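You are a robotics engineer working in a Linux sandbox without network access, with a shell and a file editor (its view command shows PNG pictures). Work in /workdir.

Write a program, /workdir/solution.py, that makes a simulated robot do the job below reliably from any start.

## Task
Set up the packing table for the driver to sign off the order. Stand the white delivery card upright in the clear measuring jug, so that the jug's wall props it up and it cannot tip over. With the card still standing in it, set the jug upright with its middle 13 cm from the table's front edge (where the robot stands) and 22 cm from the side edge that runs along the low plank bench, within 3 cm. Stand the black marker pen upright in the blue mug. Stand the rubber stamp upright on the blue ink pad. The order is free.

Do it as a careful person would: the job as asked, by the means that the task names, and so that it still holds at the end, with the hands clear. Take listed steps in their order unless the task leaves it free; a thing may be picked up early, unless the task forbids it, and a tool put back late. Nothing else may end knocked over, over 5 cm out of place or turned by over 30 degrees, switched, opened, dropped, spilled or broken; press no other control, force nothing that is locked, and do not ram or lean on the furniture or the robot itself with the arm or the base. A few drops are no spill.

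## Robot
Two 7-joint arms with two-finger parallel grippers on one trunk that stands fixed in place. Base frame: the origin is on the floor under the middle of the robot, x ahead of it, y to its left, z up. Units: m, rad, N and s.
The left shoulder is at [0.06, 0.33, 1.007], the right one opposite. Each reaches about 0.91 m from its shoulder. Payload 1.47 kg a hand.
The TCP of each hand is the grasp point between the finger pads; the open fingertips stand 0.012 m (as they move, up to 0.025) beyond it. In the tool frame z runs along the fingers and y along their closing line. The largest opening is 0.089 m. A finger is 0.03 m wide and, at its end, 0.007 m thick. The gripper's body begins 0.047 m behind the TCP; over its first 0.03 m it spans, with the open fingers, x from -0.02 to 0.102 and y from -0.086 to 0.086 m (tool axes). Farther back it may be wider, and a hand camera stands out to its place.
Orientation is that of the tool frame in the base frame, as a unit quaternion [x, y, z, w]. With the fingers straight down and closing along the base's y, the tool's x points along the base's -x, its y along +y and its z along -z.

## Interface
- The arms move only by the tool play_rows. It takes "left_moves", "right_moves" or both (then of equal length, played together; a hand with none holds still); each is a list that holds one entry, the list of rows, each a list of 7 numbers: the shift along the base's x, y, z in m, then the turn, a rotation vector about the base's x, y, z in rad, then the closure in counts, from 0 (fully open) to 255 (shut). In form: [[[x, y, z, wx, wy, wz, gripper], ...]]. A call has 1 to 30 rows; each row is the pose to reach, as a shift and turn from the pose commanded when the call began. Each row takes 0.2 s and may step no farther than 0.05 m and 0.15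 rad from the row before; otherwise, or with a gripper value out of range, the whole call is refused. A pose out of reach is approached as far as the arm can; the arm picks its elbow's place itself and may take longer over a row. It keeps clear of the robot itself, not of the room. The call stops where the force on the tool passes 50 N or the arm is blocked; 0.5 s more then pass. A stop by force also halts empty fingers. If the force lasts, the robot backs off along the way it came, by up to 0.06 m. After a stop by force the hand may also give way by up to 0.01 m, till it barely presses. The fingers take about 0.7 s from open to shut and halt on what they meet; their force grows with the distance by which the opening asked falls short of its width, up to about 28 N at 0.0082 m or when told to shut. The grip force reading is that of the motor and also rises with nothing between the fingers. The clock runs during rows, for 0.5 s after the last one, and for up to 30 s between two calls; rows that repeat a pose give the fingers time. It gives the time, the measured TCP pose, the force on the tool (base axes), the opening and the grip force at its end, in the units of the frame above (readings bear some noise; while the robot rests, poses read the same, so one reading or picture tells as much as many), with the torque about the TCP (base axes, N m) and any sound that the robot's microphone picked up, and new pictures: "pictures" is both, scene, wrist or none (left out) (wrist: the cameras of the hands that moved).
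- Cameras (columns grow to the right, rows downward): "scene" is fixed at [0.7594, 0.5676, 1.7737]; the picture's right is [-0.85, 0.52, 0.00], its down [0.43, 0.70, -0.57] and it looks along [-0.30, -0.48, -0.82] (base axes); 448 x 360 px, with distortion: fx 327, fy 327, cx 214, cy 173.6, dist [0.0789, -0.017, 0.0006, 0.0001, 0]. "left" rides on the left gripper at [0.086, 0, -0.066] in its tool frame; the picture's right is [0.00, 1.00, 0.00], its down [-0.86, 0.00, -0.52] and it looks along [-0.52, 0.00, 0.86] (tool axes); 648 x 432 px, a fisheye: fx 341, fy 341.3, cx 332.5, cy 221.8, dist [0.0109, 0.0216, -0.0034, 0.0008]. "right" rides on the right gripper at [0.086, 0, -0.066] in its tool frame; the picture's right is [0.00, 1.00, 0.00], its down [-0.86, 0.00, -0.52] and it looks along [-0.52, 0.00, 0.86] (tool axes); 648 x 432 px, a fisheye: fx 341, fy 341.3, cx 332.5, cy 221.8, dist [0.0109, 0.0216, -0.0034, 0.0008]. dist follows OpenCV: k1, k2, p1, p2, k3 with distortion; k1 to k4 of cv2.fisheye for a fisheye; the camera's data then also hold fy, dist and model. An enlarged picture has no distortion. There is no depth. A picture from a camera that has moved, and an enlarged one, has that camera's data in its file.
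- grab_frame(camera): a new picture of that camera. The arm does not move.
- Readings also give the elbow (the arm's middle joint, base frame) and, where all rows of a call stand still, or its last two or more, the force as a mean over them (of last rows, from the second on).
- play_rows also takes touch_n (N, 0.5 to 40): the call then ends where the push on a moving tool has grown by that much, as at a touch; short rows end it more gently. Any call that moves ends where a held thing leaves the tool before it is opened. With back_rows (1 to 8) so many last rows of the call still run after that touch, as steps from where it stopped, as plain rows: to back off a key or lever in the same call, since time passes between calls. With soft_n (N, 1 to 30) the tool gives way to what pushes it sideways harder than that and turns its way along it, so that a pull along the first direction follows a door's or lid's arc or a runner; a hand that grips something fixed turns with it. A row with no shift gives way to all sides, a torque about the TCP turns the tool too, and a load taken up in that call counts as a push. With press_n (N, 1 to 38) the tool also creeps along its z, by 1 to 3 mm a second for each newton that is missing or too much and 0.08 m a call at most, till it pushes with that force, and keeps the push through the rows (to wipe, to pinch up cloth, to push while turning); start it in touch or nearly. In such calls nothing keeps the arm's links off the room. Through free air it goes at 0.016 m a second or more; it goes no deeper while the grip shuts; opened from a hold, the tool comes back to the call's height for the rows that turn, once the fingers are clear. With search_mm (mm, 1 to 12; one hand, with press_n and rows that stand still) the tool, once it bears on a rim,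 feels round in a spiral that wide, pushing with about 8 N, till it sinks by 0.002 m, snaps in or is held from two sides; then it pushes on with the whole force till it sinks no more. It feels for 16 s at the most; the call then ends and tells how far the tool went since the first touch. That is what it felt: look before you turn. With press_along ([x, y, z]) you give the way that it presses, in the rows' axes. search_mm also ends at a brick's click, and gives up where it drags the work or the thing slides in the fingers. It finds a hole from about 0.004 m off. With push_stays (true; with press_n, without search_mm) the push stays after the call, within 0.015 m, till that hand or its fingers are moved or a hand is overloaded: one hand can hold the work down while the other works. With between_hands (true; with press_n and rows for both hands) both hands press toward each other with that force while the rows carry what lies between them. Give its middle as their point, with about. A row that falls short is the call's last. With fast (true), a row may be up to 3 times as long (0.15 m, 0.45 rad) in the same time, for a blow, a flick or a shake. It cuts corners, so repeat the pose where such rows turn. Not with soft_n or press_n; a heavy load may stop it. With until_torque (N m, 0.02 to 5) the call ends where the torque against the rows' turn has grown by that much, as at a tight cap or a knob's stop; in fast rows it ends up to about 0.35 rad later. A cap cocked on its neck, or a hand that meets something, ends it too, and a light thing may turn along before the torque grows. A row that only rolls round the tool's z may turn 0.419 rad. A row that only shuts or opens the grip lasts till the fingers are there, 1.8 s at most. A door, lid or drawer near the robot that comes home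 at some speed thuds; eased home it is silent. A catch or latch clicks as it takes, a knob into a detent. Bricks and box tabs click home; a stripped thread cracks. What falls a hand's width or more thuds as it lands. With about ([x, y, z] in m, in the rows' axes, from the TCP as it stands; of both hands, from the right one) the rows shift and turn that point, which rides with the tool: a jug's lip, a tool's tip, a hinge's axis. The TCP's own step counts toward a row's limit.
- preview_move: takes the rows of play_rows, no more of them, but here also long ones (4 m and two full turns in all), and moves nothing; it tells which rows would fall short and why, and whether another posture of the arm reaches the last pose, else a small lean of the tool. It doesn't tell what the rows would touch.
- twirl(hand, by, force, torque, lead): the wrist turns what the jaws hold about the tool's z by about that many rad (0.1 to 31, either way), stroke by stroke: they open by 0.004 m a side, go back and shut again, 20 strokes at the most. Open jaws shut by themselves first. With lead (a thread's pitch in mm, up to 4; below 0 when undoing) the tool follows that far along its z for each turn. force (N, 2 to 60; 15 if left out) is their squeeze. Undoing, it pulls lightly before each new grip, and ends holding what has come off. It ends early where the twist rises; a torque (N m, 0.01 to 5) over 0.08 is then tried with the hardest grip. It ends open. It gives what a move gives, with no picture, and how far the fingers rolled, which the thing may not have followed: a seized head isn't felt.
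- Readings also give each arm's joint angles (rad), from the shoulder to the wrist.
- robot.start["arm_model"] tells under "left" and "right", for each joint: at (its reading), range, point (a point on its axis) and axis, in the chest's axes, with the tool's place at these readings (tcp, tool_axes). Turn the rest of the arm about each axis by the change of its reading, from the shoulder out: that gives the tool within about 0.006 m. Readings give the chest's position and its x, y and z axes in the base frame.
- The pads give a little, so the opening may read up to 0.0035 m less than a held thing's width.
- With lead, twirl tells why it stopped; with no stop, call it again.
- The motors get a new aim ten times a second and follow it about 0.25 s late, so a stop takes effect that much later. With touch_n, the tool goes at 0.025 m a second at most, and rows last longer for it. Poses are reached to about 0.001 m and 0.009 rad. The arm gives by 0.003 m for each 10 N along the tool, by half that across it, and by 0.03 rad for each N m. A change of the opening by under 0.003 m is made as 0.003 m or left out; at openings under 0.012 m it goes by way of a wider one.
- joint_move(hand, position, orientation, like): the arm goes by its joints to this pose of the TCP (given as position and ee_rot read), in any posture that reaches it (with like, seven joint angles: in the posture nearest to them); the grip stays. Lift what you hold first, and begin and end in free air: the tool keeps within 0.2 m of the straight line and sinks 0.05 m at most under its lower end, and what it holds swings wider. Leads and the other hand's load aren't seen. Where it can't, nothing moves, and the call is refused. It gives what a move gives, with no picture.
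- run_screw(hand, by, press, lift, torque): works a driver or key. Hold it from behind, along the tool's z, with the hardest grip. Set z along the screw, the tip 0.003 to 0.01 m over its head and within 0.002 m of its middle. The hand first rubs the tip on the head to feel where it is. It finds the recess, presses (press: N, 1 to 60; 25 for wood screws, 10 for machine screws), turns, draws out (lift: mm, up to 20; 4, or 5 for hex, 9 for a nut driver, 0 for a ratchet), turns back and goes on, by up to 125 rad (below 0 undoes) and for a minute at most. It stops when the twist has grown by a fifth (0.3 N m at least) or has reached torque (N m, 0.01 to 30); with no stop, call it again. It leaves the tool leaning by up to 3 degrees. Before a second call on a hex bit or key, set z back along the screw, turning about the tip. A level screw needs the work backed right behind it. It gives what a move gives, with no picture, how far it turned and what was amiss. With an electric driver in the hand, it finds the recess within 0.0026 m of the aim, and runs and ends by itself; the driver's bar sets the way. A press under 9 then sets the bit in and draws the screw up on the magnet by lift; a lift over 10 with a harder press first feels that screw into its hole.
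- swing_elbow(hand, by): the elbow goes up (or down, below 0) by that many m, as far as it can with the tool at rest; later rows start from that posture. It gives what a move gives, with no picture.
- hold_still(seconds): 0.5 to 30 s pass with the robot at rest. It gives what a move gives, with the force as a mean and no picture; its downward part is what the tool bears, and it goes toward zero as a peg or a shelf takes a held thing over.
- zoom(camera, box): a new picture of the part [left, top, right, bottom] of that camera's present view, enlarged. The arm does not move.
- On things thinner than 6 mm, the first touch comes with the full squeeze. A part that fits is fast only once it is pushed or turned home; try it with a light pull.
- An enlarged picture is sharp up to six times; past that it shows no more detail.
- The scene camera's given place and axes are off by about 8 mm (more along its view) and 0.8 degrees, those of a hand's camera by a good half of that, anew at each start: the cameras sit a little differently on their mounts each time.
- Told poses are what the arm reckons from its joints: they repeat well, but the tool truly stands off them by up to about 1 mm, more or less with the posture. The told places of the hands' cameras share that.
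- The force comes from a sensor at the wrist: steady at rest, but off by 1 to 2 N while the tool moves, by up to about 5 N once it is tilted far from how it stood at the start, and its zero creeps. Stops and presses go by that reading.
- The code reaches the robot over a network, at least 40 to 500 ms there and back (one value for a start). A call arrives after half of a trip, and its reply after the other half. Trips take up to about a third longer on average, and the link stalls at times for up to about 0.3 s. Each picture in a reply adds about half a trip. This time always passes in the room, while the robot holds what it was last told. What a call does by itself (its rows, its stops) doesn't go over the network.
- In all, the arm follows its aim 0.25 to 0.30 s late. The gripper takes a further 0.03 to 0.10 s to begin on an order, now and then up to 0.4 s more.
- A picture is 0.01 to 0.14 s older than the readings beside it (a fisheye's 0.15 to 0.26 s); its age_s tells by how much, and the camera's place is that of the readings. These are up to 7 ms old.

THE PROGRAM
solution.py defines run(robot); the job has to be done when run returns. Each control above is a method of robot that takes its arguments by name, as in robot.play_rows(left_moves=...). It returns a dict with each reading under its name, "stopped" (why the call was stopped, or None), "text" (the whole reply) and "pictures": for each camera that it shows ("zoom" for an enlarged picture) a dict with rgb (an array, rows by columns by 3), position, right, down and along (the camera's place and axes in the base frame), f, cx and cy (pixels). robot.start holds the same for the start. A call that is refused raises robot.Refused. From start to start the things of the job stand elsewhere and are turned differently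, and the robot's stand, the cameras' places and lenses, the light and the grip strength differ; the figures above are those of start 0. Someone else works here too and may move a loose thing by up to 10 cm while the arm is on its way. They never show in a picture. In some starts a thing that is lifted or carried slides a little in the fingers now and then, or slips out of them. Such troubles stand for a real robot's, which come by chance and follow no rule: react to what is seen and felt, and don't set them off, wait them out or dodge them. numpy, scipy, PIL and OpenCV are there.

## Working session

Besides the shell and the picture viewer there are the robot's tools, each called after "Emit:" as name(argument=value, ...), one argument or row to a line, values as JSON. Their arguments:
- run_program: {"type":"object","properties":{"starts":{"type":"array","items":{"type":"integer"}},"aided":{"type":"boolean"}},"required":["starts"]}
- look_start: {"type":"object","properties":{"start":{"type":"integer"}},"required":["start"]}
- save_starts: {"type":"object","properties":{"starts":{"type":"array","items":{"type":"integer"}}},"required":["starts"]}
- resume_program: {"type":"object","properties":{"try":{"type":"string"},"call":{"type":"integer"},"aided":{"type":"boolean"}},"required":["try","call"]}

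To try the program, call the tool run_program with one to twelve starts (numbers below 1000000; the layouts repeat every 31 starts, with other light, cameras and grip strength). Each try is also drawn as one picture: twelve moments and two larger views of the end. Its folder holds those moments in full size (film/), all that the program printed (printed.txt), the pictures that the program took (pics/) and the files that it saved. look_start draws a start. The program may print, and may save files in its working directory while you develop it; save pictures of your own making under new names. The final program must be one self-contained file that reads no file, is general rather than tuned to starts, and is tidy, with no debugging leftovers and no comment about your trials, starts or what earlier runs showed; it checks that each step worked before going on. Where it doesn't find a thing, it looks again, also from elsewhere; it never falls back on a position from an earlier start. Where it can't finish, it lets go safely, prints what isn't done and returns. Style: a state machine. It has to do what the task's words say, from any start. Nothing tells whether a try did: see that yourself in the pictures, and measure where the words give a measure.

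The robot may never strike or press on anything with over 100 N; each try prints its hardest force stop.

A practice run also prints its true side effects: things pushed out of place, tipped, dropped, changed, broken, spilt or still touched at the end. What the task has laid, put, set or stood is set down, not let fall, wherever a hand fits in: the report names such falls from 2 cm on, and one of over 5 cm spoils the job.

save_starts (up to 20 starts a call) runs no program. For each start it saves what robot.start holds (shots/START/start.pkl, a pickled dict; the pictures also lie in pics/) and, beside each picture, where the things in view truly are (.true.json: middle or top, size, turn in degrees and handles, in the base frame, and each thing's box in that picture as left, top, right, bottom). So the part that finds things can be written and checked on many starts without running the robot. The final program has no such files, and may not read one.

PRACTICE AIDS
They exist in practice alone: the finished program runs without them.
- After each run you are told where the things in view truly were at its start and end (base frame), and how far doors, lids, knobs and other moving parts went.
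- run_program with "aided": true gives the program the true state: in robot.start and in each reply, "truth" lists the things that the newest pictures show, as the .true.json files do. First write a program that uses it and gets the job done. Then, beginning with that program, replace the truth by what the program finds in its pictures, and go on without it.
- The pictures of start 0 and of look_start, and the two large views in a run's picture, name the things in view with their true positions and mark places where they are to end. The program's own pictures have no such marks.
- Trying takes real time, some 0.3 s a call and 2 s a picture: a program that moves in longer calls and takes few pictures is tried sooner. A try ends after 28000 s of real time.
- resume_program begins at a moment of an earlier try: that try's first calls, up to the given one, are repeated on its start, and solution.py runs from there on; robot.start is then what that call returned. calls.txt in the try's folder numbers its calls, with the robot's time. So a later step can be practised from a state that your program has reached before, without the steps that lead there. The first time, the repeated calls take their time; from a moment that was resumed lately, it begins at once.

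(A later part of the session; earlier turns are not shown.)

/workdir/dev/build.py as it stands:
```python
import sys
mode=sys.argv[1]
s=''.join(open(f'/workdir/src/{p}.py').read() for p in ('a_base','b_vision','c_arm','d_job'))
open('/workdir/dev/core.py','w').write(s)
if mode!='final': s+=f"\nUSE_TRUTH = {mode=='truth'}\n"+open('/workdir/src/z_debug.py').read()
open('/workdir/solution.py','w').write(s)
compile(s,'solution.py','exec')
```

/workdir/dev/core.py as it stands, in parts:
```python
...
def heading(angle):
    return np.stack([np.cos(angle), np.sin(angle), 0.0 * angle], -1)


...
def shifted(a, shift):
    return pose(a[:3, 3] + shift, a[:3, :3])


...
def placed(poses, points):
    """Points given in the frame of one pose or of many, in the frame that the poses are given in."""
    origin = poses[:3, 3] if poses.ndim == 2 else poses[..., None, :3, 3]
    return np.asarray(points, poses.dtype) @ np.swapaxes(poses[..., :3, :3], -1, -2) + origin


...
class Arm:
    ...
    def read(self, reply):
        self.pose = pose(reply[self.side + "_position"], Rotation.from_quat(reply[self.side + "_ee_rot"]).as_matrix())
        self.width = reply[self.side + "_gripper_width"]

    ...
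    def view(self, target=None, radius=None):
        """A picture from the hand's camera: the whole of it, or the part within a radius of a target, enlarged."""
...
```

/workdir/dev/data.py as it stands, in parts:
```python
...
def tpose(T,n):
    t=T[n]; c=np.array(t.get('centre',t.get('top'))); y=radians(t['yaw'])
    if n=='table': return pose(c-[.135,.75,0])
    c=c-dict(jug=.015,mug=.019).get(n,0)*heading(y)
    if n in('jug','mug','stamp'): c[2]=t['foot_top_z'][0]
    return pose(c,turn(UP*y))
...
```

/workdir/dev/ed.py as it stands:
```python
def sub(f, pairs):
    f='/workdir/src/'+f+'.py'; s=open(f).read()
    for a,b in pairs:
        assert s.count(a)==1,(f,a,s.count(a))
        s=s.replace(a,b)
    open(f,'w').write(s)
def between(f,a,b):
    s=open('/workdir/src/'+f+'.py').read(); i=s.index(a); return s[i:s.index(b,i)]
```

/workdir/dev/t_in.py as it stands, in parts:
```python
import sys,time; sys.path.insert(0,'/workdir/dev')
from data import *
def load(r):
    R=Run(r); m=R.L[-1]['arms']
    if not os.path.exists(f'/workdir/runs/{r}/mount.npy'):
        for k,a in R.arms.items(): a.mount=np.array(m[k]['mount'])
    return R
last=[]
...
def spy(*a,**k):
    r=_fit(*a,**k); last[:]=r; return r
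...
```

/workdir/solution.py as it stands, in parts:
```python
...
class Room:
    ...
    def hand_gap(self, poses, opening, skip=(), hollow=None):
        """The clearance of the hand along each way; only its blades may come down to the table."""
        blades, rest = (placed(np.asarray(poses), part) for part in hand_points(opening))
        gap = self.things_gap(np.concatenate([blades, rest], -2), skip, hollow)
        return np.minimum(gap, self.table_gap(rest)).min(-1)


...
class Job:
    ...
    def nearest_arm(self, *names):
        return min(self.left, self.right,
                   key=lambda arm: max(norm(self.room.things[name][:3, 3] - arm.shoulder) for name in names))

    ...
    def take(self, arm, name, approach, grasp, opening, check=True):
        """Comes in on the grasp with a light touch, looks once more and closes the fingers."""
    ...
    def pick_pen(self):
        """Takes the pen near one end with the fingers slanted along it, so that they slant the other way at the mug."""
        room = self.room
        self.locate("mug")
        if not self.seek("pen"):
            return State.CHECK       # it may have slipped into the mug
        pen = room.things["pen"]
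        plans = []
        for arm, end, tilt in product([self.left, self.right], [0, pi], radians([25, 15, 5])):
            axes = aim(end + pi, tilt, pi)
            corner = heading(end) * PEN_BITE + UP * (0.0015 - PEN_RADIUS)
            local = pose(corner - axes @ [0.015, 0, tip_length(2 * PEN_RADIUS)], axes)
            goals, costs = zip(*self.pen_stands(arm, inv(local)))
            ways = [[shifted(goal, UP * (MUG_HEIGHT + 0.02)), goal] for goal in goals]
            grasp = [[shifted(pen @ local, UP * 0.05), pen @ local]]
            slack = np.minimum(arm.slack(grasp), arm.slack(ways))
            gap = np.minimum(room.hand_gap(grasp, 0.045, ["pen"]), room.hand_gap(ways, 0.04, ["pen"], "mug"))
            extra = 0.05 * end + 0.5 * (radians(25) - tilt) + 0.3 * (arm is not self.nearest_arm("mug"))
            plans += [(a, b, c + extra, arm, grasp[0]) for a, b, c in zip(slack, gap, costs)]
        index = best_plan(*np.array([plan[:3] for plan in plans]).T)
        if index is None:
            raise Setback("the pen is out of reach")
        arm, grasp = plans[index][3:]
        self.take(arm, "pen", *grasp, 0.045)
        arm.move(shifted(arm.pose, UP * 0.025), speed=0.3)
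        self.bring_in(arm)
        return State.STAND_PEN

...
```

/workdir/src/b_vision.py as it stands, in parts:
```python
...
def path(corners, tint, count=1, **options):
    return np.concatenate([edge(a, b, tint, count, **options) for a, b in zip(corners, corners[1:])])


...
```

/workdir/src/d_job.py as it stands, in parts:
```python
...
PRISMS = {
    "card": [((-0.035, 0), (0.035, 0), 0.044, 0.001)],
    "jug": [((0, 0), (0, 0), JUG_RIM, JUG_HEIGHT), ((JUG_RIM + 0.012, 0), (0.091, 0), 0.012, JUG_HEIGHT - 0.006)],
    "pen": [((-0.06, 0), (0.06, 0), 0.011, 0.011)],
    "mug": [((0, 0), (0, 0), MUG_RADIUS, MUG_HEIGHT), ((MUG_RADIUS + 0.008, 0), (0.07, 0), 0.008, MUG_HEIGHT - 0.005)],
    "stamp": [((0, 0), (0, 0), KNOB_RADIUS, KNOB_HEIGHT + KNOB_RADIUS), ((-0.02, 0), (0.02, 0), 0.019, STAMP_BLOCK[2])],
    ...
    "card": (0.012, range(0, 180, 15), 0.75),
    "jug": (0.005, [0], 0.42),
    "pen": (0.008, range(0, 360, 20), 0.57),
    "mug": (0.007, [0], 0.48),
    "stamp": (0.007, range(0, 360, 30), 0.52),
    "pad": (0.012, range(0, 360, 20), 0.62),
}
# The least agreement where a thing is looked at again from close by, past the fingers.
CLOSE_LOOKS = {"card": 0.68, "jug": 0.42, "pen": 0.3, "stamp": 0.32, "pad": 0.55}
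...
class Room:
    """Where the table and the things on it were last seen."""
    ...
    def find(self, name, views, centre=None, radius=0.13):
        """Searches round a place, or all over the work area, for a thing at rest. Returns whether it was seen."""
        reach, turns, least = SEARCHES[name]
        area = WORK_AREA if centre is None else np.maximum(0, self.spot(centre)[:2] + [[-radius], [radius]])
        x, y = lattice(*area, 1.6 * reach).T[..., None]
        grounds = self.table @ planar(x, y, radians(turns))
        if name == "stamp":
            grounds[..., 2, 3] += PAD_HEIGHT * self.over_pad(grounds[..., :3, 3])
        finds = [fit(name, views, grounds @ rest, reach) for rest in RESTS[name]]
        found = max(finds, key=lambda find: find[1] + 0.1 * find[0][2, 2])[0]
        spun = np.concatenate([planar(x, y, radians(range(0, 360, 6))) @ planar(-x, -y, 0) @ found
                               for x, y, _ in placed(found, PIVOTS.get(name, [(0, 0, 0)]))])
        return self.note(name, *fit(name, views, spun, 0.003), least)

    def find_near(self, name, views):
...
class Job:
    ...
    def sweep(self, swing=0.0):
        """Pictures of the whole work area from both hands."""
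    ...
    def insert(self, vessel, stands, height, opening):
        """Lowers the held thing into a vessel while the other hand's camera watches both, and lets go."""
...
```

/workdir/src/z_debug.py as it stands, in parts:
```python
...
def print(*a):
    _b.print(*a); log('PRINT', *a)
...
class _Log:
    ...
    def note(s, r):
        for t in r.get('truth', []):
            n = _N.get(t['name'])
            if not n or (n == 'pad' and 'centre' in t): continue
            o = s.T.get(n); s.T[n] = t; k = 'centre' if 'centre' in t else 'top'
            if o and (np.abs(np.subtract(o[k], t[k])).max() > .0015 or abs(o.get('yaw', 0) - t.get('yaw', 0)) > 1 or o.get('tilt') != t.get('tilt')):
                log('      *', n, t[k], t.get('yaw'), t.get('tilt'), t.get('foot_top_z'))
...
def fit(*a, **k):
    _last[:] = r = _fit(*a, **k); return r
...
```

View /workdir/view/fp_pen.png

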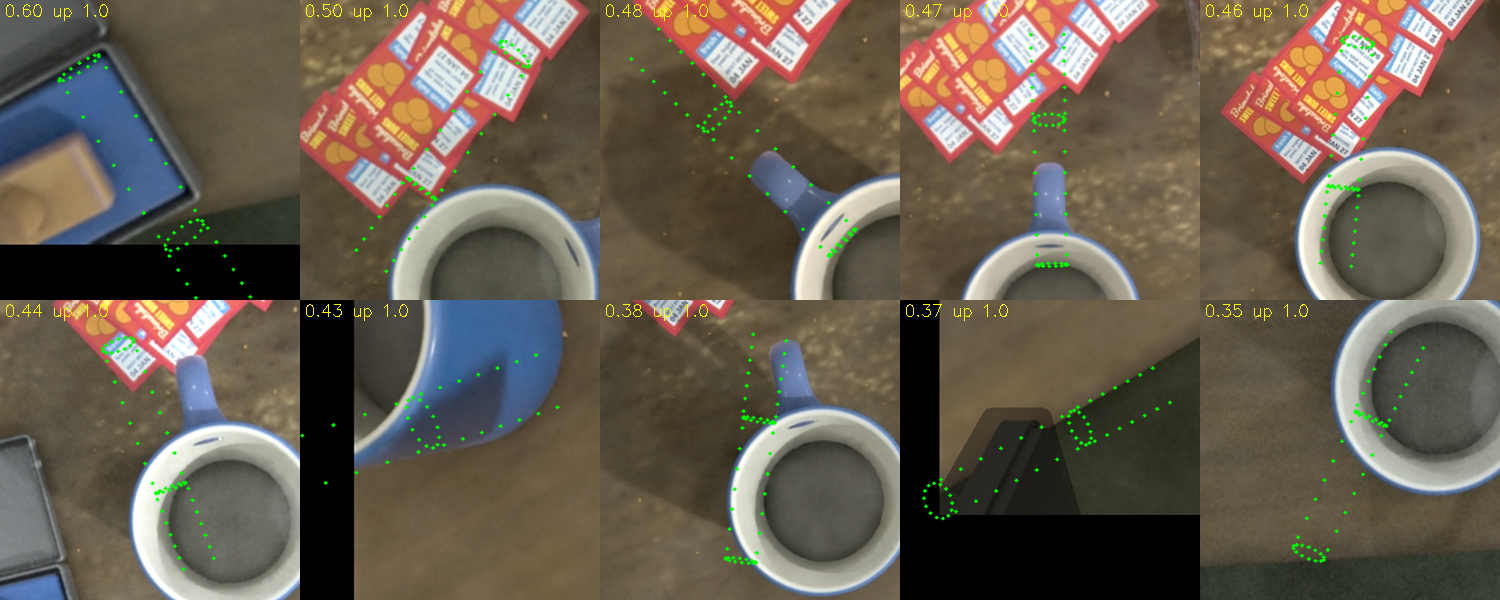

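```bash
cd /workdir; export OMP_NUM_THREADS=1; cat > dev/t_true.py <<'EOF'
"""true single-view seek scores and false finds for any thing"""
import sys; sys.path.insert(0,'/workdir/dev')
from t_in import *
n=sys.argv[1]; tr=[]; fp=[]
for r in sum((runs(a) for a in sys.argv[2:]),[]):
    R=load(r); room=Room(); room.table=R.table
    for d in R.L:
        T=d['truth']; c=d['ctx']
        if 'sweep' in c or 'seek' not in c: continue
        P=tpose(T,n)
        if n=='pen' and P[2,3]>.84: continue
        v=R.view(d); p=placed(inv(v.pose),P[:3,3])
        if p[2]<.99*norm(p): continue
        C.fit=spy; room.things={}; room.find(n,[v],P[:3,3]); tr.append(last[1])
        def away(name,views,g,reach,*x):
            g=np.asarray(g)
            if g.ndim==4: g=g[norm(g[:,0,:2,3]-P[:2,3],axis=1)>.1]
            return spy(name,views,g,reach,*x)
        if n!='pen': C.fit=away; room.things={}; room.find(n,[v],P[:3,3]); fp.append(last[1] if norm(last[0][:2,3]-P[:2,3])>.03 else 0)
print(n,'true',' '.join('%.2f'%x for x in sorted(tr))); print('false',' '.join('%.2f'%x for x in sorted(fp)[-10:]))
EOF
(for n in pen pad; do timeout 280 python3 dev/t_true.py $n '010*' '02[01]*'; done > /tmp/o1.txt 2>&1 &) ; for n in mug jug; do timeout 280 python3 dev/t_true.py $n '010*' '021*'; done; sleep 5; cat /tmp/o1.txt
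```

```text
mug true 0.73 0.75 0.75 0.75 0.78 0.78 0.79 0.79 0.79 0.81 0.81 0.81 0.82 0.82 0.82
false 0.45 0.45 0.45 0.45 0.46 0.46 0.49 0.49 0.50 0.52
jug true 0.72 0.77 0.78 0.83 0.83 0.83 0.84 0.85
false 0.19 0.22 0.25 0.27 0.28 0.28 0.28 0.29
pen true 0.85 0.93 0.93 0.94 0.94 0.96 0.97
false 
pad true 0.98 0.98 0.98 0.99 0.99 0.99 0.99 0.99 0.99 0.99 0.99 0.99 0.99 0.99 0.99 0.99
false 0.00 0.00 0.00 0.00 0.00 0.00 0.00 0.00 0.00 0.47
```

```bash
cd /workdir; export OMP_NUM_THREADS=1; cat > dev/t_sw.py <<'EOF'
"""true scores in sweep and watcher views"""
import sys; sys.path.insert(0,'/workdir/dev')
from t_in import *
o={}
for r in sum((runs(a) for a in sys.argv[1:]),[]):
    R=load(r); room=Room(); room.table=R.table; T=R.L[0]['truth']; V=R.sweep()
    for n in PRISMS:
        room.things={}; room.find(n,V,tpose(T,n)[:3,3],.02); o.setdefault(('sweep',n),[]).append(last[1])
    for d in R.L:
        T=d['truth']; c=d['ctx']
        if 'watch' in c:
            n='mug' if 'pen' in c else 'jug'; room.things={}; room.find(n,[R.view(d)],tpose(T,n)[:3,3],.02); o.setdefault(('watch',n),[]).append(last[1])
        if 'seek' in c and 'sweep' not in c:
            n='mug'; P=tpose(T,n); v=R.view(d); p=placed(inv(v.pose),P[:3,3])
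            if p[2]>.99*norm(p) and T['pen']['centre'][2]>.86: room.things={}; room.find(n,[v],P[:3,3],.02); o.setdefault(('with pen',n),[]).append(last[1])
for k in sorted(o): print(k,' '.join('%.2f'%x for x in sorted(o[k])))
EOF
(timeout 500 python3 dev/t_sw.py '010*' '019*' '020*' > /tmp/o1.txt 2>&1 &) ; timeout 500 python3 dev/t_sw.py '021*'; sleep 5; cat /tmp/o1.txt
```

```text
('sweep', 'card') 0.99 0.99 1.00 1.00 1.00 1.00 1.00 1.00
('sweep', 'jug') 0.67 0.68 0.75 0.75 0.76 0.79 0.81 0.83
('sweep', 'mug') 0.64 0.66 0.68 0.68 0.70 0.72 0.74 0.80
('sweep', 'pad') 0.83 0.85 0.86 0.90 0.92 0.92 0.94 0.95
('sweep', 'pen') 0.66 0.67 0.75 0.76 0.77 0.77 0.79 0.83
('sweep', 'stamp') 0.75 0.78 0.78 0.78 0.79 0.82 0.82 0.83
('watch', 'jug') 0.60 0.61 0.61 0.63 0.64 0.64 0.64 0.65 0.65 0.66 0.66 0.66 0.66 0.66 0.69 0.69
('watch', 'mug') 0.66 0.69 0.69 0.69 0.71 0.71 0.73 0.73 0.76 0.77 0.78 0.79 0.79 0.80 0.81 0.81
('with pen', 'mug') 0.73 0.75 0.75 0.75 0.78 0.78 0.79 0.79 0.79
('sweep', 'card') 0.97 0.99 0.99 0.99 0.99 1.00 1.00 1.00 1.00
('sweep', 'jug') 0.58 0.60 0.70 0.74 0.74 0.75 0.79 0.80 0.81
('sweep', 'mug') 0.64 0.66 0.66 0.67 0.68 0.69 0.72 0.74 0.74
('sweep', 'pad') 0.83 0.85 0.86 0.86 0.86 0.87 0.90 0.93 0.93
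('sweep', 'pen') 0.72 0.73 0.75 0.77 0.78 0.79 0.80 0.80 0.84
('sweep', 'stamp') 0.76 0.76 0.76 0.76 0.80 0.80 0.80 0.85 0.85
('watch', 'jug') 0.57 0.60 0.65 0.66
('watch', 'mug') 0.77 0.78 0.79 0.80 0.80
```

```bash
cd /workdir; python3 - <<'EOF'
import sys; sys.path.insert(0,'dev')
from ed import *
sub('d_job',[('"jug": (0.005, [0], 0.42),','"jug": (0.005, [0], 0.45),'),('range(0, 360, 20), 0.57),','range(0, 360, 20), 0.66),'),('"mug": (0.007, [0], 0.48),','"mug": (0.007, [0], 0.56),'),
('range(0, 360, 20), 0.62),','range(0, 360, 20), 0.68),'),
('''        return self.note(name, *fit(name, views, spun, 0.003), least)
''','''        return self.note(name, *fit(name, views, spun, 0.003), least - FAR_ALLOWANCE * (centre is None))
'''),
('''# The least agreement where a thing is looked at again''','''FAR_ALLOWANCE = 0.08     # less will do in a search of the whole work area, which a closer look follows
# The least agreement where a thing is looked at again''')])
EOF
python3 dev/build.py debug; cat dev/fake.py; cat src/z_debug.py
```

```text
"""kinematic stand-in: checks planners on the saved layouts, optionally with random displacement"""
import sys,json,pickle,time,io,contextlib
sys.path.insert(0,'/workdir/dev')
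import core as C
from core import *
N={'delivery card':'card','measuring jug':'jug','marker pen':'pen','mug':'mug','rubber stamp':'stamp','ink pad':'pad','packing table front':'table'}
def truth_pose(T,n):
    t=T[n]; c=np.array(t.get('centre',t.get('top'))); y=radians(t['yaw'])
    if n=='table': return pose(c-[.135,.75,0])
    c=c-dict(jug=.015,mug=.019).get(n,0)*heading(y)
    if n in('jug','mug','stamp'): c[2]=t['foot_top_z'][0]
    return pose(c,turn(UP*y))
def load(k):
    st=pickle.load(open(f'/workdir/shots/{k}/start.pkl','rb')); T={}
    import glob
    for f in glob.glob(f'/workdir/shots/{k}/**/*.true.json',recursive=True):
        d=json.load(open(f)); d=d if isinstance(d,list) else d.get('things',d.get('truth'))
        for t in d:
            n=N.get(t['name'])
            if n and not(n=='pad' and 'centre' in t): T[n]=t
    return st,{n:truth_pose(T,n) for n in T}
import os; LIE=int(os.environ.get('LIE',0))
PATH={}
class R:
    class Refused(Exception): pass
def sim(k,jig=0,seed=0,verbose=False):
    C.View=lambda *a:None; st,W=load(k); rb=R(); rb.start=st; job=Job(rb); out=[]; rng=np.random.default_rng(seed*100+k)
    room=Room(); room.table=W['table']
    if jig:
        for n in PRISMS:
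            if rng.random()<.6: continue
            for _ in range(50):
                a=rng.uniform(0,2*pi); P=shifted(W[n],jig*heading(a)); room.things={m:W[m] for m in PRISMS if m!=n}
                pts=np.vstack([np.array([*e,0])+ring(r,0) for s,t,r,h in PRISMS[n] for e in (s,t)]); pts=placed(P,pts); pts[:,2]=.821
                sp=room.spot(pts)
                if room.things_gap(pts[None])[0]>-.013+.02*0 and min(room.things_gap(np.array([pts]))[0],1)>0.0 and sp[:,0].min()>0.005 and sp[:,0].max()<.3: W[n]=P; break
    for arm in(job.left,job.right):
        def play(poses,arm=arm,**o):
            poses=list(poses); arm.pose=poses[-1]
            if arm.load in('card','pen'):
                for p in poses: PATH.setdefault(arm.load,[]).append(room.spot((p@arm.hold)[:3,3]))
            if arm.opening==0 and not arm.load: arm.width=np.mean(GRIP_WIDTHS[job.task])
            elif arm.opening: arm.width=arm.opening
            if o.get('press_n'): arm.pressed=True
            return False
        def lower(d,f=2,arm=arm): arm.pose=shifted(arm.pose,-UP*(.012 if arm.load else .008)); return True
        arm.play,arm.lower,arm.view=play,lower,(lambda *a,**k:None); arm.pressed=False
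    def cur(n):
        if job.right.pressed: job.right.pressed=False; W['card']=job.room.things['card']
        return W[n]
    lg=job.let_go
    def let_go(arm,o):
        n=arm.load; lg(arm,o); old=W[n]; W[n]=job.room.things[n]
        if n=='jug' and 'card' in job.done: W['card']=W[n]@inv(old)@W['card']
    job.let_go=let_go
    rm=job.room; C.View=lambda *a:None; C.calibrate=lambda *a:None
    def ft(v): rm.table=W['table'].copy(); return True
    def fd(n,*a): rm.things[n]=cur(n); return True
    def fi(n):
        P=cur(n); rm.things[n]=P if P[2,0]>0 else P@planar(0,0,pi); return True
    rm.find_table=ft; rm.find=fd; rm.find_inside=lambda n,v: cur(n)[2,3]>.86 and fi(n); rm.find_near=lambda *a:True
    for arm in(job.left,job.right): arm.find_load=lambda v:True
    if LIE:
        a=rng.uniform(0,2*pi); W['stamp']=planar(*W['stamp'][:2,3],a)@pose(UP*.82)@RESTS['stamp'][LIE]
    bp=C.best_plan
    def best(slack,gap,cost,*a,**kw):
        i=bp(slack,gap,cost,*a,**kw); c=sys._getframe(1).f_code.co_name
        if i is None: out.append('%s:NONE(%.2f,%.3f)'%(c,slack.max(),np.where(slack>.1,gap,-1).max()))
        elif verbose or gap[i]<.0055 and c not in('travel',) or slack[i]<.2: out.append('%s(%.2f,%.3f)'%(c,slack[i],gap[i]))
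        return i
    C.best_plan=best; buf=io.StringIO()
    try:
        with contextlib.redirect_stdout(buf): job.run()
    finally: C.best_plan=bp
    if os.environ.get('PATHS'):
        for n,p in PATH.items():
            p=np.array(p); hi=p[p[:,2]>.05]; out.append('%s x0 %.2f minx %.2f minx_high %.2f maxx %.2f maxz %.2f n%d'%(n,p[0,0],p[:,0].min(),hi[:,0].min(),p[:,0].max(),p[:,2].max(),len(p)))
    PATH.clear()
    msgs=list(dict.fromkeys(buf.getvalue().strip().split('\n')))
    print(k,len(job.done),' '.join(dict.fromkeys(out)),'|',' ; '.join(msgs),flush=True)
if __name__=='__main__':
    jig=float(sys.argv[1]); seed=int(sys.argv[2])
    for k in (map(int,sys.argv[3:]) if len(sys.argv)>3 else range(31)): sim(k,jig,seed)


# ======== DEBUG (dev only)
import json as _json, sys as _sys, time as _time, builtins as _b
np.set_printoptions(precision=3, suppress=True, linewidth=200)
NEGATIVES, TIP = False, 0
_f = open('log.txt', 'w'); _vf = open('views.jsonl', 'w')
def log(*a):
    _f.write(' '.join(map(str, a)) + '\n'); _f.flush()
def print(*a):
    _b.print(*a); log('PRINT', *a)
_N = {'delivery card': 'card', 'measuring jug': 'jug', 'marker pen': 'pen', 'mug': 'mug', 'rubber stamp': 'stamp', 'ink pad': 'pad', 'packing table front': 'table'}
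class _Log:
    def __init__(s, robot):
        s.r = robot; s.start = robot.start; s.Refused = robot.Refused; s.T = {}; s.n = 0; s.job = None; s.note(robot.start)
    def note(s, r):
        for t in r.get('truth', []):
            n = _N.get(t['name'])
            if not n or (n == 'pad' and 'centre' in t): continue
            o = s.T.get(n); s.T[n] = t; k = 'centre' if 'centre' in t else 'top'
            if o and (np.abs(np.subtract(o[k], t[k])).max() > .0015 or abs(o.get('yaw', 0) - t.get('yaw', 0)) > 1 or o.get('tilt') != t.get('tilt')):
                log('      *', n, t[k], t.get('yaw'), t.get('tilt'), t.get('foot_top_z'))
    def __getattr__(s, name):
        def f(**k):
            r = getattr(s.r, name)(**k); s.n += 1
            fr, st = _sys._getframe(1), []
            while fr: st.append(fr.f_code.co_name); fr = fr.f_back
            st = '/'.join(x for x in st[::-1] if x not in ('run', '<module>', '_run_code', '_run_module_as_main', 'run_path', '_run_module_code', 'play', 'glide', 'view', 'f', 'g', 'glimpses'))
            if name in ('play_rows', 'joint_move'):
                h = k.get('hand') or ('left' if 'left_moves' in k else 'right')
                extra = [x[:150] for x in r['text'].split('\n') if not x.startswith(('left', 'right', 'chest', 'clock', 'stopped'))]
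                log(s.n, r['clock'], h[0], r[h + '_position'], 'w', r[h + '_gripper_width'], 'F', r[h + '_ft_force'], st,
                    (r['stopped'] or '').replace('the force on the tool changed by as much as was asked; the commanded pose now lies where the tool stands', 'TOUCH')[:150], extra or '')
            s.note(r)
            if name in ('zoom', 'grab_frame'):
                j = s.job; arm = getattr(j, k['camera'])
                d = dict(call=s.n, ctx=st, side=k['camera'], truth=s.T, table=None if j.room.table is None else j.room.table.tolist(), things={a: b.tolist() for a, b in j.room.things.items()},
                         arms={a.side: dict(pose=a.pose.tolist(), width=a.width, load=a.load, hold=None if a.hold is None else a.hold.tolist(), mount=a.mount.tolist()) for a in (j.left, j.right)})
                _vf.write(_json.dumps(d) + '\n'); _vf.flush()
                log(s.n, 'PIC', st)
            return r
        return f
def truth_pose(T, n):
    t = T[n]; c = np.array(t.get('centre', t.get('top'))); y = radians(t['yaw'])
    if n == 'table': return pose(c - [.135, .75, 0])
    c = c - dict(jug=.015, mug=.019).get(n, 0) * heading(y)
    if n in ('jug', 'mug', 'stamp'): c[2] = t['foot_top_z'][0]
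    return pose(c, turn(UP * y))
_bp = best_plan
def best_plan(slack, gap, cost, *a, **k):
    i = _bp(slack, gap, cost, *a, **k); c = _sys._getframe(1).f_code.co_name
    if i is None: log('   plan', c, 'NONE; max slack %.2f, best gap with slack %.3f' % (slack.max(), np.where(slack > .1, gap, -1).max()))
    elif c not in ('travel', 'face') or gap[i] < .012: log('   plan', c, i, 'of', len(gap), 'slack %.2f gap %.3f cost %.2f' % (slack[i], gap[i], cost[i]))
    return i
_fit, _last, _RB = fit, [None, 0], []
def fit(*a, **k):
    _last[:] = r = _fit(*a, **k); return r
def _spy(cls, meth):
    orig = getattr(cls, meth)
    def g(self, *a, **k):
        t0 = _time.process_time(); r = orig(self, *a, **k); P, s = _last
        n = 'table' if meth == 'find_table' else self.load if meth == 'find_load' else a[0]
        t = _RB[0].T.get(n); e = ''
        if t:
            c = placed(P, dict(stamp=[0, 0, .039], jug=[.015, 0, .0725], mug=[.019, 0, .0475], table=[.135, .75, 0]).get(n, [0, 0, 0]))
            e = 'err %s yaw %.0f' % ((1e3 * (c - t.get('centre', t.get('top')))).round().astype(int), np.degrees(wrap(bearing(P[:3, 0]) - radians(t['yaw'] + 90 * (n == 'table')), pi if n in ('card', 'stamp') else 2 * pi)))
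        log('   see', meth, n, r, 's %.2f' % s, e, 'up %.2f' % P[2, 2], '%.0fs' % (_time.process_time() - t0))
        return r
    setattr(cls, meth, g)
for _m in ('find_table', 'find', 'find_near', 'find_inside'): _spy(Room, _m)
_spy(Arm, 'find_load')
def run(robot):
    rb = _Log(robot); _RB.append(rb); job = rb.job = Job(rb)
    if NEGATIVES:
        sv = job.survey
        def survey():
            st = sv()
            for t in ('card', 'pen'): log('NEG', t, job.holds(t))
            for t in ('card', 'pen'): job.room.things.pop(t, 0) if job.room.things.get(t, np.eye(4))[2, 3] > .86 else 0
            if TIP:
                S = job.locate('stamp'); a = job.arm; a.opening = 0.0; ways = []; cost = []
                for s in (pi / 2, -pi / 2):
                    for r in (0, pi):
                        P = [S @ planar(0, 0, s) @ pose([x, 0, z], aim(pi / 2 + r)) for x, z in ((-.042, .12), (-.042, .078), (.012, .078), (.012, .12))]
                        ways.append(P); cost.append(-(P[2] - P[1])[0, 3] * 10)
                i = best_plan(a.slack(ways), job.room.hand_gap(ways, 0.0, ['stamp']), cost)
                if i is not None: job.travel(a, ways[i][0]); a.glide(*ways[i][1:], speed=.4)
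                log('TIPPED', rb.T['stamp'])
                for t in ('card', 'jug', 'pen'): job.attempts[t] = 99
            return st
        job.survey = survey
    job.run()
    log('END', {n: (t.get('centre', t.get('top')), t.get('yaw'), t.get('tilt')) for n, t in rb.T.items()}, 'cpu %.0f' % _time.process_time())
```

```bash
cd /workdir; python3 - <<'EOF'
s=open('dev/fake.py').read()
s=s.replace("            if rng.random()<.6: continue\n","            if (n!=os.environ['ONLY']) if 'ONLY' in os.environ else rng.random()<.6: continue\n            W0=W[n]\n")
s=s.replace("a=rng.uniform(0,2*pi); P=shifted(W[n],jig*heading(a))","a=rng.uniform(0,2*pi); P=shifted(W[n],rng.uniform(.5,1)*jig*heading(a))")
s=s.replace("sp[:,0].max()<.3: W[n]=P; break","sp[:,0].max()<.3: W[n]=P; out.append('%s%s->%s'%(n,W0[:2,3].round(2),P[:2,3].round(2))); break")
open('dev/fake.py','w').write(s)
EOF
export OMP_NUM_THREADS=1; (for n in jug mug card; do echo == $n; ONLY=$n timeout 280 python3 dev/fake.py .1 1 | awk '$2!=4 || /NONE/'; done > /tmp/o1.txt 2>&1 &) ; for n in pen stamp pad; do echo == $n; ONLY=$n timeout 280 python3 dev/fake.py .1 1 | awk '$2!=4 || /NONE/' | cut -c1-330; done; sleep 20; cut -c1-330 /tmp/o1.txt
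```

```text
== pen
2 3 pen[0.55 0.23]->[0.59 0.29] pick_pen:NONE(0.94,0.004) | PICK_PEN: the pen is out of reach ; Not done: the marker pen standing in the mug
3 4 pen[0.7  0.06]->[0.68 0.12] bring_in:NONE(0.44,0.003) | 
7 3 pen[0.56 0.16]->[0.61 0.17] pick_pen:NONE(0.71,0.001) | PICK_PEN: the pen is out of reach ; Not done: the marker pen standing in the mug
20 4 pen[0.68 0.14]->[0.71 0.09] bring_in:NONE(0.32,-0.019) | 
== stamp
== pad
Still running in the background as job /tmp/bash_jobs.1000/2d1fe065713e (pid 7263).
```

```bash
cat /tmp/bash_jobs.1000/2d1fe065713e/stdout; echo; cut -c1-330 /tmp/o1.txt
```

```text
== pen
2 3 pen[0.55 0.23]->[0.59 0.29] pick_pen:NONE(0.94,0.004) | PICK_PEN: the pen is out of reach ; Not done: the marker pen standing in the mug
3 4 pen[0.7  0.06]->[0.68 0.12] bring_in:NONE(0.44,0.003) | 
7 3 pen[0.56 0.16]->[0.61 0.17] pick_pen:NONE(0.71,0.001) | PICK_PEN: the pen is out of reach ; Not done: the marker pen standing in the mug
20 4 pen[0.68 0.14]->[0.71 0.09] bring_in:NONE(0.32,-0.019) | 
== stamp
== pad
== jug
9 4 jug[0.64 0.02]->[0.71 0.02] travel:NONE(0.54,-0.003) | STAND_CARD: no clear way for the right hand
19 3 jug[ 0.73 -0.06]->[ 0.75 -0.11] pick_jug:NONE(0.09,-1.000) | PICK_JUG: the jug's handle is out of reach, or its place is not free ; Not done: the jug at its place
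27 4 jug[0.68 0.06]->[0.74 0.09] card_grasp:NONE(0.38,0.006) bring_in:NONE(0.65,-0.022) | SLIDE_CARD: the card does not follow the fingers
== mug
16 4 mug[0.67 0.14]->[0.6  0.14] bring_in:NONE(0.59,0.006) travel(0.16,0.025) | 
24 4 mug[0.64 0.29]->[0.66 0.2 ] bring_in:NONE(0.74,0.006) | 
== card
26 4 card[ 0.63 -0.31]->[ 0.72 -0.27] card_stroke:NONE(0.92,-0.006) travel(0.16,0.031) | 

== jug
9 4 jug[0.64 0.02]->[0.71 0.02] travel:NONE(0.54,-0.003) | STAND_CARD: no clear way for the right hand
19 3 jug[ 0.73 -0.06]->[ 0.75 -0.11] pick_jug:NONE(0.09,-1.000) | PICK_JUG: the jug's handle is out of reach, or its place is not free ; Not done: the jug at its place
27 4 jug[0.68 0.06]->[0.74 0.09] card_grasp:NONE(0.38,0.006) bring_in:NONE(0.65,-0.022) | SLIDE_CARD: the card does not follow the fingers
== mug
16 4 mug[0.67 0.14]->[0.6  0.14] bring_in:NONE(0.59,0.006) travel(0.16,0.025) | 
24 4 mug[0.64 0.29]->[0.66 0.2 ] bring_in:NONE(0.74,0.006) | 
== card
26 4 card[ 0.63 -0.31]->[ 0.72 -0.27] card_stroke:NONE(0.92,-0.006) travel(0.16,0.031) | 
```

```bash
cd /workdir; python3 - <<'EOF'
import sys; sys.path.insert(0,'dev')
from ed import *
sub('d_job',[('''        for arm, end, tilt in product([self.left, self.right], [0, pi], radians([25, 15, 5])):
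''','''        for arm, end, tilt, opening in product([self.left, self.right], [0, pi], radians([25, 15, 5]), [0.045, 0.03]):
'''),
('room.hand_gap(grasp, 0.045, ["pen"])','room.hand_gap(grasp, opening, ["pen"])'),
('''            extra = 0.05 * end + 0.5 * (radians(25) - tilt) + 0.3 * (arm is not self.nearest_arm("mug"))
            plans += [(a, b, c + extra, arm, grasp[0]) for a, b, c in zip(slack, gap, costs)]
''','''            extra = 0.05 * end - 0.5 * tilt - 20 * opening + 0.3 * (arm is not self.nearest_arm("mug"))
            plans += [(a, b, c + extra, arm, grasp[0], opening) for a, b, c in zip(slack, gap, costs)]
'''),
('''        arm, grasp = plans[index][3:]
        self.take(arm, "pen", *grasp, 0.045)
''','''        arm, grasp, opening = plans[index][3:]
        self.take(arm, "pen", *grasp, opening)
''')])
EOF
python3 dev/build.py debug; export OMP_NUM_THREADS=1; ONLY=pen python3 dev/fake.py .1 1 2 7 3 20 | cut -c1-300; python3 dev/build.py final; awk 'length>120' solution.py; grep -n -i 'start \|run \|trial\|debug\|TODO' solution.py; wc -l solution.py; cp solution.py dev/final_v3.py
```

```text
2 3 pen[0.55 0.23]->[0.59 0.29] pick_pen:NONE(0.94,0.004) | PICK_PEN: the pen is out of reach ; Not done: the marker pen standing in the mug
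7 4 pen[0.56 0.16]->[0.61 0.17] | 
3 4 pen[0.7  0.06]->[0.68 0.12] bring_in:NONE(0.44,0.003) | 
20 4 pen[0.68 0.14]->[0.71 0.09] bring_in:NONE(0.32,-0.019) | 
263:    return np.array([(start + span * (i + 0.5) / count, unit(span), outward, unit(face), radius, corner, tint, profile)
1368 solution.py
```

Emit:
run_program(
  starts=[128,129,130,131,132,133],
  aided=false,
)

```text
start 128: the program ran to its end; ended at 448 s after 176 calls; force stops 0; side effects: none; picture: runs/029_start128/film.png
truly, at the start (base frame, m): delivery card middle [0.588, -0.277, 0.821], turned 120.0 degrees; measuring jug middle [0.609, 0.02, 0.892], turned -90.0 degrees; packing table front top [0.585, 0.2, 0.82], turned -90.0 degrees; marker pen middle [0.483, 0.194, 0.829], turned 114.0 degrees; mug middle [0.604, 0.197, 0.867], turned -140.0 degrees; rubber stamp middle [0.489, 0.374, 0.859], turned -91.0 degrees; ink pad top [0.59, 0.404, 0.834], turned -34.0 degrees
truly, at the end (base frame, m): delivery card middle [0.592, -0.341, 0.885], turned -56.0 degrees; measuring jug middle [0.579, -0.335, 0.892], turned -90.0 degrees; packing table front top [0.585, 0.2, 0.82], turned -90.0 degrees; marker pen middle [0.632, 0.194, 0.894], turned -42.0 degrees; mug middle [0.604, 0.197, 0.867], turned -140.0 degrees; rubber stamp middle [0.589, 0.405, 0.873], turned -34.0 degrees; ink pad top [0.59, 0.404, 0.834], turned -34.0 degrees; ink pad middle [0.61, 0.434, 0.828], turned -34.0 degrees
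truly, parts that move: green stapler cover turns from 4 (shut) to 125 (open) degrees: 4.5 at the start, 4.5 to 4.5 on the way, 4.5 at the end; green stapler magazine turns from 14 (shut) to 0 (open) degrees: 14 at the start, 14 to 14 on the way, 14 at the end; black stapler magazine turns from 14 (shut) to 0 (open) degrees: 14 at the start, 14 to 14 on the way, 14 at the end; staple drawer slides from 0 (shut) to 300 (open) mm: 0 at the start, 0 to 0 on the way, 0 at the end; black stapler cover turns from 4 (shut) to 125 (open) degrees: 4.5 at the start, 4.5 to 4.5 on the way, 4.5 at the end

start 129: the program ran to its end; ended at 432 s after 171 calls; force stops 0; side effects: none; picture: runs/029_start129/film.png
truly, at the start (base frame, m): delivery card middle [0.537, -0.306, 0.821], turned -134.0 degrees; measuring jug middle [0.592, -0.04, 0.892], turned -90.0 degrees; packing table front top [0.585, 0.1, 0.82], turned -90.0 degrees; marker pen middle [0.49, 0.09, 0.829], turned -74.0 degrees; mug middle [0.598, 0.116, 0.867], turned -11.0 degrees; rubber stamp middle [0.535, 0.414, 0.859], turned 19.0 degrees; ink pad top [0.602, 0.267, 0.834], turned 90.0 degrees; ink pad middle [0.566, 0.267, 0.828], turned 90.0 degrees
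truly, at the end (base frame, m): delivery card middle [0.592, -0.445, 0.886], turned -62.0 degrees; measuring jug middle [0.58, -0.438, 0.892], turned -91.0 degrees; packing table front top [0.585, 0.1, 0.82], turned -90.0 degrees; marker pen middle [0.59, 0.102, 0.894], turned -55.0 degrees; mug middle [0.598, 0.116, 0.867], turned -11.0 degrees; rubber stamp middle [0.603, 0.267, 0.873], turned 91.0 degrees; ink pad top [0.602, 0.267, 0.834], turned 90.0 degrees; ink pad middle [0.566, 0.267, 0.828], turned 90.0 degrees
truly, parts that move: green stapler cover turns from 4 (shut) to 125 (open) degrees: 4.5 at the start, 4.5 to 4.5 on the way, 4.5 at the end; green stapler magazine turns from 14 (shut) to 0 (open) degrees: 14 at the start, 14 to 14 on the way, 14 at the end; black stapler magazine turns from 14 (shut) to 0 (open) degrees: 14 at the start, 14 to 14 on the way, 14 at the end; staple drawer slides from 0 (shut) to 300 (open) mm: 0 at the start, 0 to 0 on the way, 0 at the end; black stapler cover turns from 4 (shut) to 125 (open) degrees: 4.5 at the start, 4.5 to 4.5 on the way, 4.5 at the end

start 130: the program ran to its end; ended at 454 s after 170 calls; force stops 0; side effects: none; picture: runs/029_start130/film.png
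truly, at the start (base frame, m): delivery card middle [0.654, -0.277, 0.821], turned 34.0 degrees; measuring jug middle [0.701, -0.054, 0.892], turned -90.0 degrees; packing table front top [0.685, 0.15, 0.82], turned -90.0 degrees; marker pen middle [0.579, 0.004, 0.829], turned -110.0 degrees; mug middle [0.716, 0.136, 0.867], turned 5.0 degrees; rubber stamp middle [0.664, 0.31, 0.859], turned -35.0 degrees; ink pad top [0.679, 0.455, 0.834], turned 56.0 degrees
truly, at the end (base frame, m): delivery card middle [0.684, -0.397, 0.885], turned 100.0 degrees; measuring jug middle [0.676, -0.387, 0.892], turned -104.0 degrees; packing table front top [0.685, 0.15, 0.82], turned -90.0 degrees; marker pen middle [0.704, 0.115, 0.894], turned -65.0 degrees; mug middle [0.716, 0.136, 0.867], turned 5.0 degrees; rubber stamp middle [0.68, 0.455, 0.873], turned -121.0 degrees; ink pad top [0.679, 0.455, 0.834], turned 56.0 degrees
truly, parts that move: green stapler cover turns from 4 (shut) to 125 (open) degrees: 4.5 at the start, 4.5 to 4.5 on the way, 4.5 at the end; green stapler magazine turns from 14 (shut) to 0 (open) degrees: 14 at the start, 14 to 14 on the way, 14 at the end; black stapler magazine turns from 14 (shut) to 0 (open) degrees: 14 at the start, 14 to 14 on the way, 14 at the end; staple drawer slides from 0 (shut) to 300 (open) mm: 0 at the start, 0 to 0 on the way, 0 at the end; black stapler cover turns from 4 (shut) to 125 (open) degrees: 4.5 at the start, 4.5 to 4.5 on the way, 4.5 at the end; label drawer slides from 0 (shut) to 300 (open) mm: 0 at the start, 0 to 0 on the way, 0 at the end

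start 131: the program ran to its end; ended at 470 s after 171 calls; force stops 0; side effects: none; picture: runs/029_start131/film.png
truly, at the start (base frame, m): delivery card middle [0.555, -0.24, 0.821], turned -101.0 degrees; measuring jug middle [0.584, -0.011, 0.892], turned -90.0 degrees; packing table front top [0.585, 0.2, 0.82], turned -90.0 degrees; marker pen middle [0.559, 0.158, 0.829], turned 178.0 degrees; mug middle [0.638, 0.23, 0.867], turned 0.0 degrees; rubber stamp middle [0.508, 0.276, 0.859], turned -61.0 degrees; ink pad top [0.589, 0.415, 0.834], turned -47.0 degrees
truly, at the end (base frame, m): delivery card middle [0.594, -0.338, 0.885], turned -43.0 degrees; measuring jug middle [0.577, -0.337, 0.892], turned -89.0 degrees; packing table front top [0.585, 0.2, 0.82], turned -90.0 degrees; marker pen middle [0.631, 0.212, 0.894], turned -55.0 degrees; mug middle [0.638, 0.23, 0.867], turned 0.0 degrees; rubber stamp middle [0.579, 0.419, 0.873], turned -50.0 degrees; ink pad top [0.589, 0.415, 0.834], turned -47.0 degrees; ink pad middle [0.615, 0.44, 0.828], turned -47.0 degrees
truly, parts that move: green stapler cover turns from 4 (shut) to 125 (open) degrees: 4.5 at the start, 4.5 to 4.5 on the way, 4.5 at the end; green stapler magazine turns from 14 (shut) to 0 (open) degrees: 14 at the start, 14 to 14 on the way, 14 at the end; black stapler magazine turns from 14 (shut) to 0 (open) degrees: 14 at the start, 14 to 14 on the way, 14 at the end; staple drawer slides from 0 (shut) to 300 (open) mm: 0 at the start, 0 to 0 on the way, 0 at the end; black stapler cover turns from 4 (shut) to 125 (open) degrees: 4.5 at the start, 4.5 to 4.5 on the way, 4.5 at the end; label drawer slides from 0 (shut) to 300 (open) mm: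 0 at the start, 0 to 0 on the way, 0 at the end

start 132: the program ran to its end; ended at 455 s after 169 calls; force stops 0; side effects: none; picture: runs/029_start132/film.png
truly, at the start (base frame, m): delivery card middle [0.603, -0.302, 0.821], turned 133.0 degrees; measuring jug middle [0.659, -0.045, 0.892], turned -90.0 degrees; packing table front top [0.635, 0.15, 0.82], turned -90.0 degrees; marker pen middle [0.527, 0.132, 0.829], turned -114.0 degrees; mug middle [0.669, 0.193, 0.867], turned -21.0 degrees; rubber stamp middle [0.637, 0.33, 0.859], turned 78.0 degrees; ink pad top [0.636, 0.479, 0.834], turned 82.0 degrees
truly, at the end (base frame, m): delivery card middle [0.641, -0.4, 0.885], turned -65.0 degrees; measuring jug middle [0.63, -0.392, 0.892], turned -90.0 degrees; packing table front top [0.635, 0.15, 0.82], turned -90.0 degrees; marker pen middle [0.664, 0.182, 0.894], turned -52.0 degrees; mug middle [0.669, 0.193, 0.867], turned -21.0 degrees; rubber stamp middle [0.636, 0.479, 0.873], turned 83.0 degrees; ink pad top [0.636, 0.479, 0.834], turned 82.0 degrees; ink pad middle [0.6, 0.484, 0.828], turned 82.0 degrees
truly, parts that move: green stapler cover turns from 4 (shut) to 125 (open) degrees: 4.5 at the start, 4.5 to 4.5 on the way, 4.5 at the end; green stapler magazine turns from 14 (shut) to 0 (open) degrees: 14 at the start, 14 to 14 on the way, 14 at the end; black stapler magazine turns from 14 (shut) to 0 (open) degrees: 14 at the start, 14 to 14 on the way, 14 at the end; staple drawer slides from 0 (shut) to 300 (open) mm: 0 at the start, 0 to 0 on the way, 0 at the end; black stapler cover turns from 4 (shut) to 125 (open) degrees: 4.5 at the start, 4.5 to 4.5 on the way, 4.5 at the end; label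 drawer slides from 0 (shut) to 300 (open) mm: 0 at the start, 0 to 0 on the way, 0 at the end

start 133: the program ran to its end; ended at 439 s after 170 calls; force stops 0; side effects: none; picture: runs/029_start133/film.png
truly, at the start (base frame, m): delivery card middle [0.601, -0.147, 0.821], turned 15.0 degrees; measuring jug middle [0.636, 0.008, 0.892], turned -90.0 degrees; packing table front top [0.635, 0.15, 0.82], turned -90.0 degrees; marker pen middle [0.54, 0.108, 0.829], turned -86.0 degrees; mug middle [0.688, 0.18, 0.867], turned 0.0 degrees; rubber stamp middle [0.598, 0.48, 0.859], turned 1.0 degrees; ink pad top [0.682, 0.37, 0.834], turned 97.0 degrees
truly, at the end (base frame, m): delivery card middle [0.643, -0.392, 0.885], turned 121.0 degrees; measuring jug middle [0.63, -0.386, 0.892], turned -90.0 degrees; packing table front top [0.635, 0.15, 0.82], turned -90.0 degrees; marker pen middle [0.682, 0.163, 0.894], turned -51.0 degrees; mug middle [0.688, 0.18, 0.867], turned 0.0 degrees; rubber stamp middle [0.682, 0.37, 0.873], turned -82.0 degrees; ink pad top [0.682, 0.37, 0.834], turned 97.0 degrees
truly, parts that move: green stapler cover turns from 4 (shut) to 125 (open) degrees: 4.5 at the start, 4.5 to 4.5 on the way, 4.5 at the end; green stapler magazine turns from 14 (shut) to 0 (open) degrees: 14 at the start, 14 to 14 on the way, 14 at the end; black stapler magazine turns from 14 (shut) to 0 (open) degrees: 14 at the start, 14 to 14 on the way, 14 at the end; staple drawer slides from 0 (shut) to 300 (open) mm: 0 at the start, 0 to 0 on the way, 0 at the end; black stapler cover turns from 4 (shut) to 125 (open) degrees: 4.5 at the start, 4.5 to 4.5 on the way, 4.5 at the end
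```

```bash
cd /workdir; for d in runs/029_*; do echo $d: $(cat $d/printed.txt 2>/dev/null); done
```

```text
runs/029_start128:
runs/029_start129:
runs/029_start130:
runs/029_start131:
runs/029_start132:
runs/029_start133:
```

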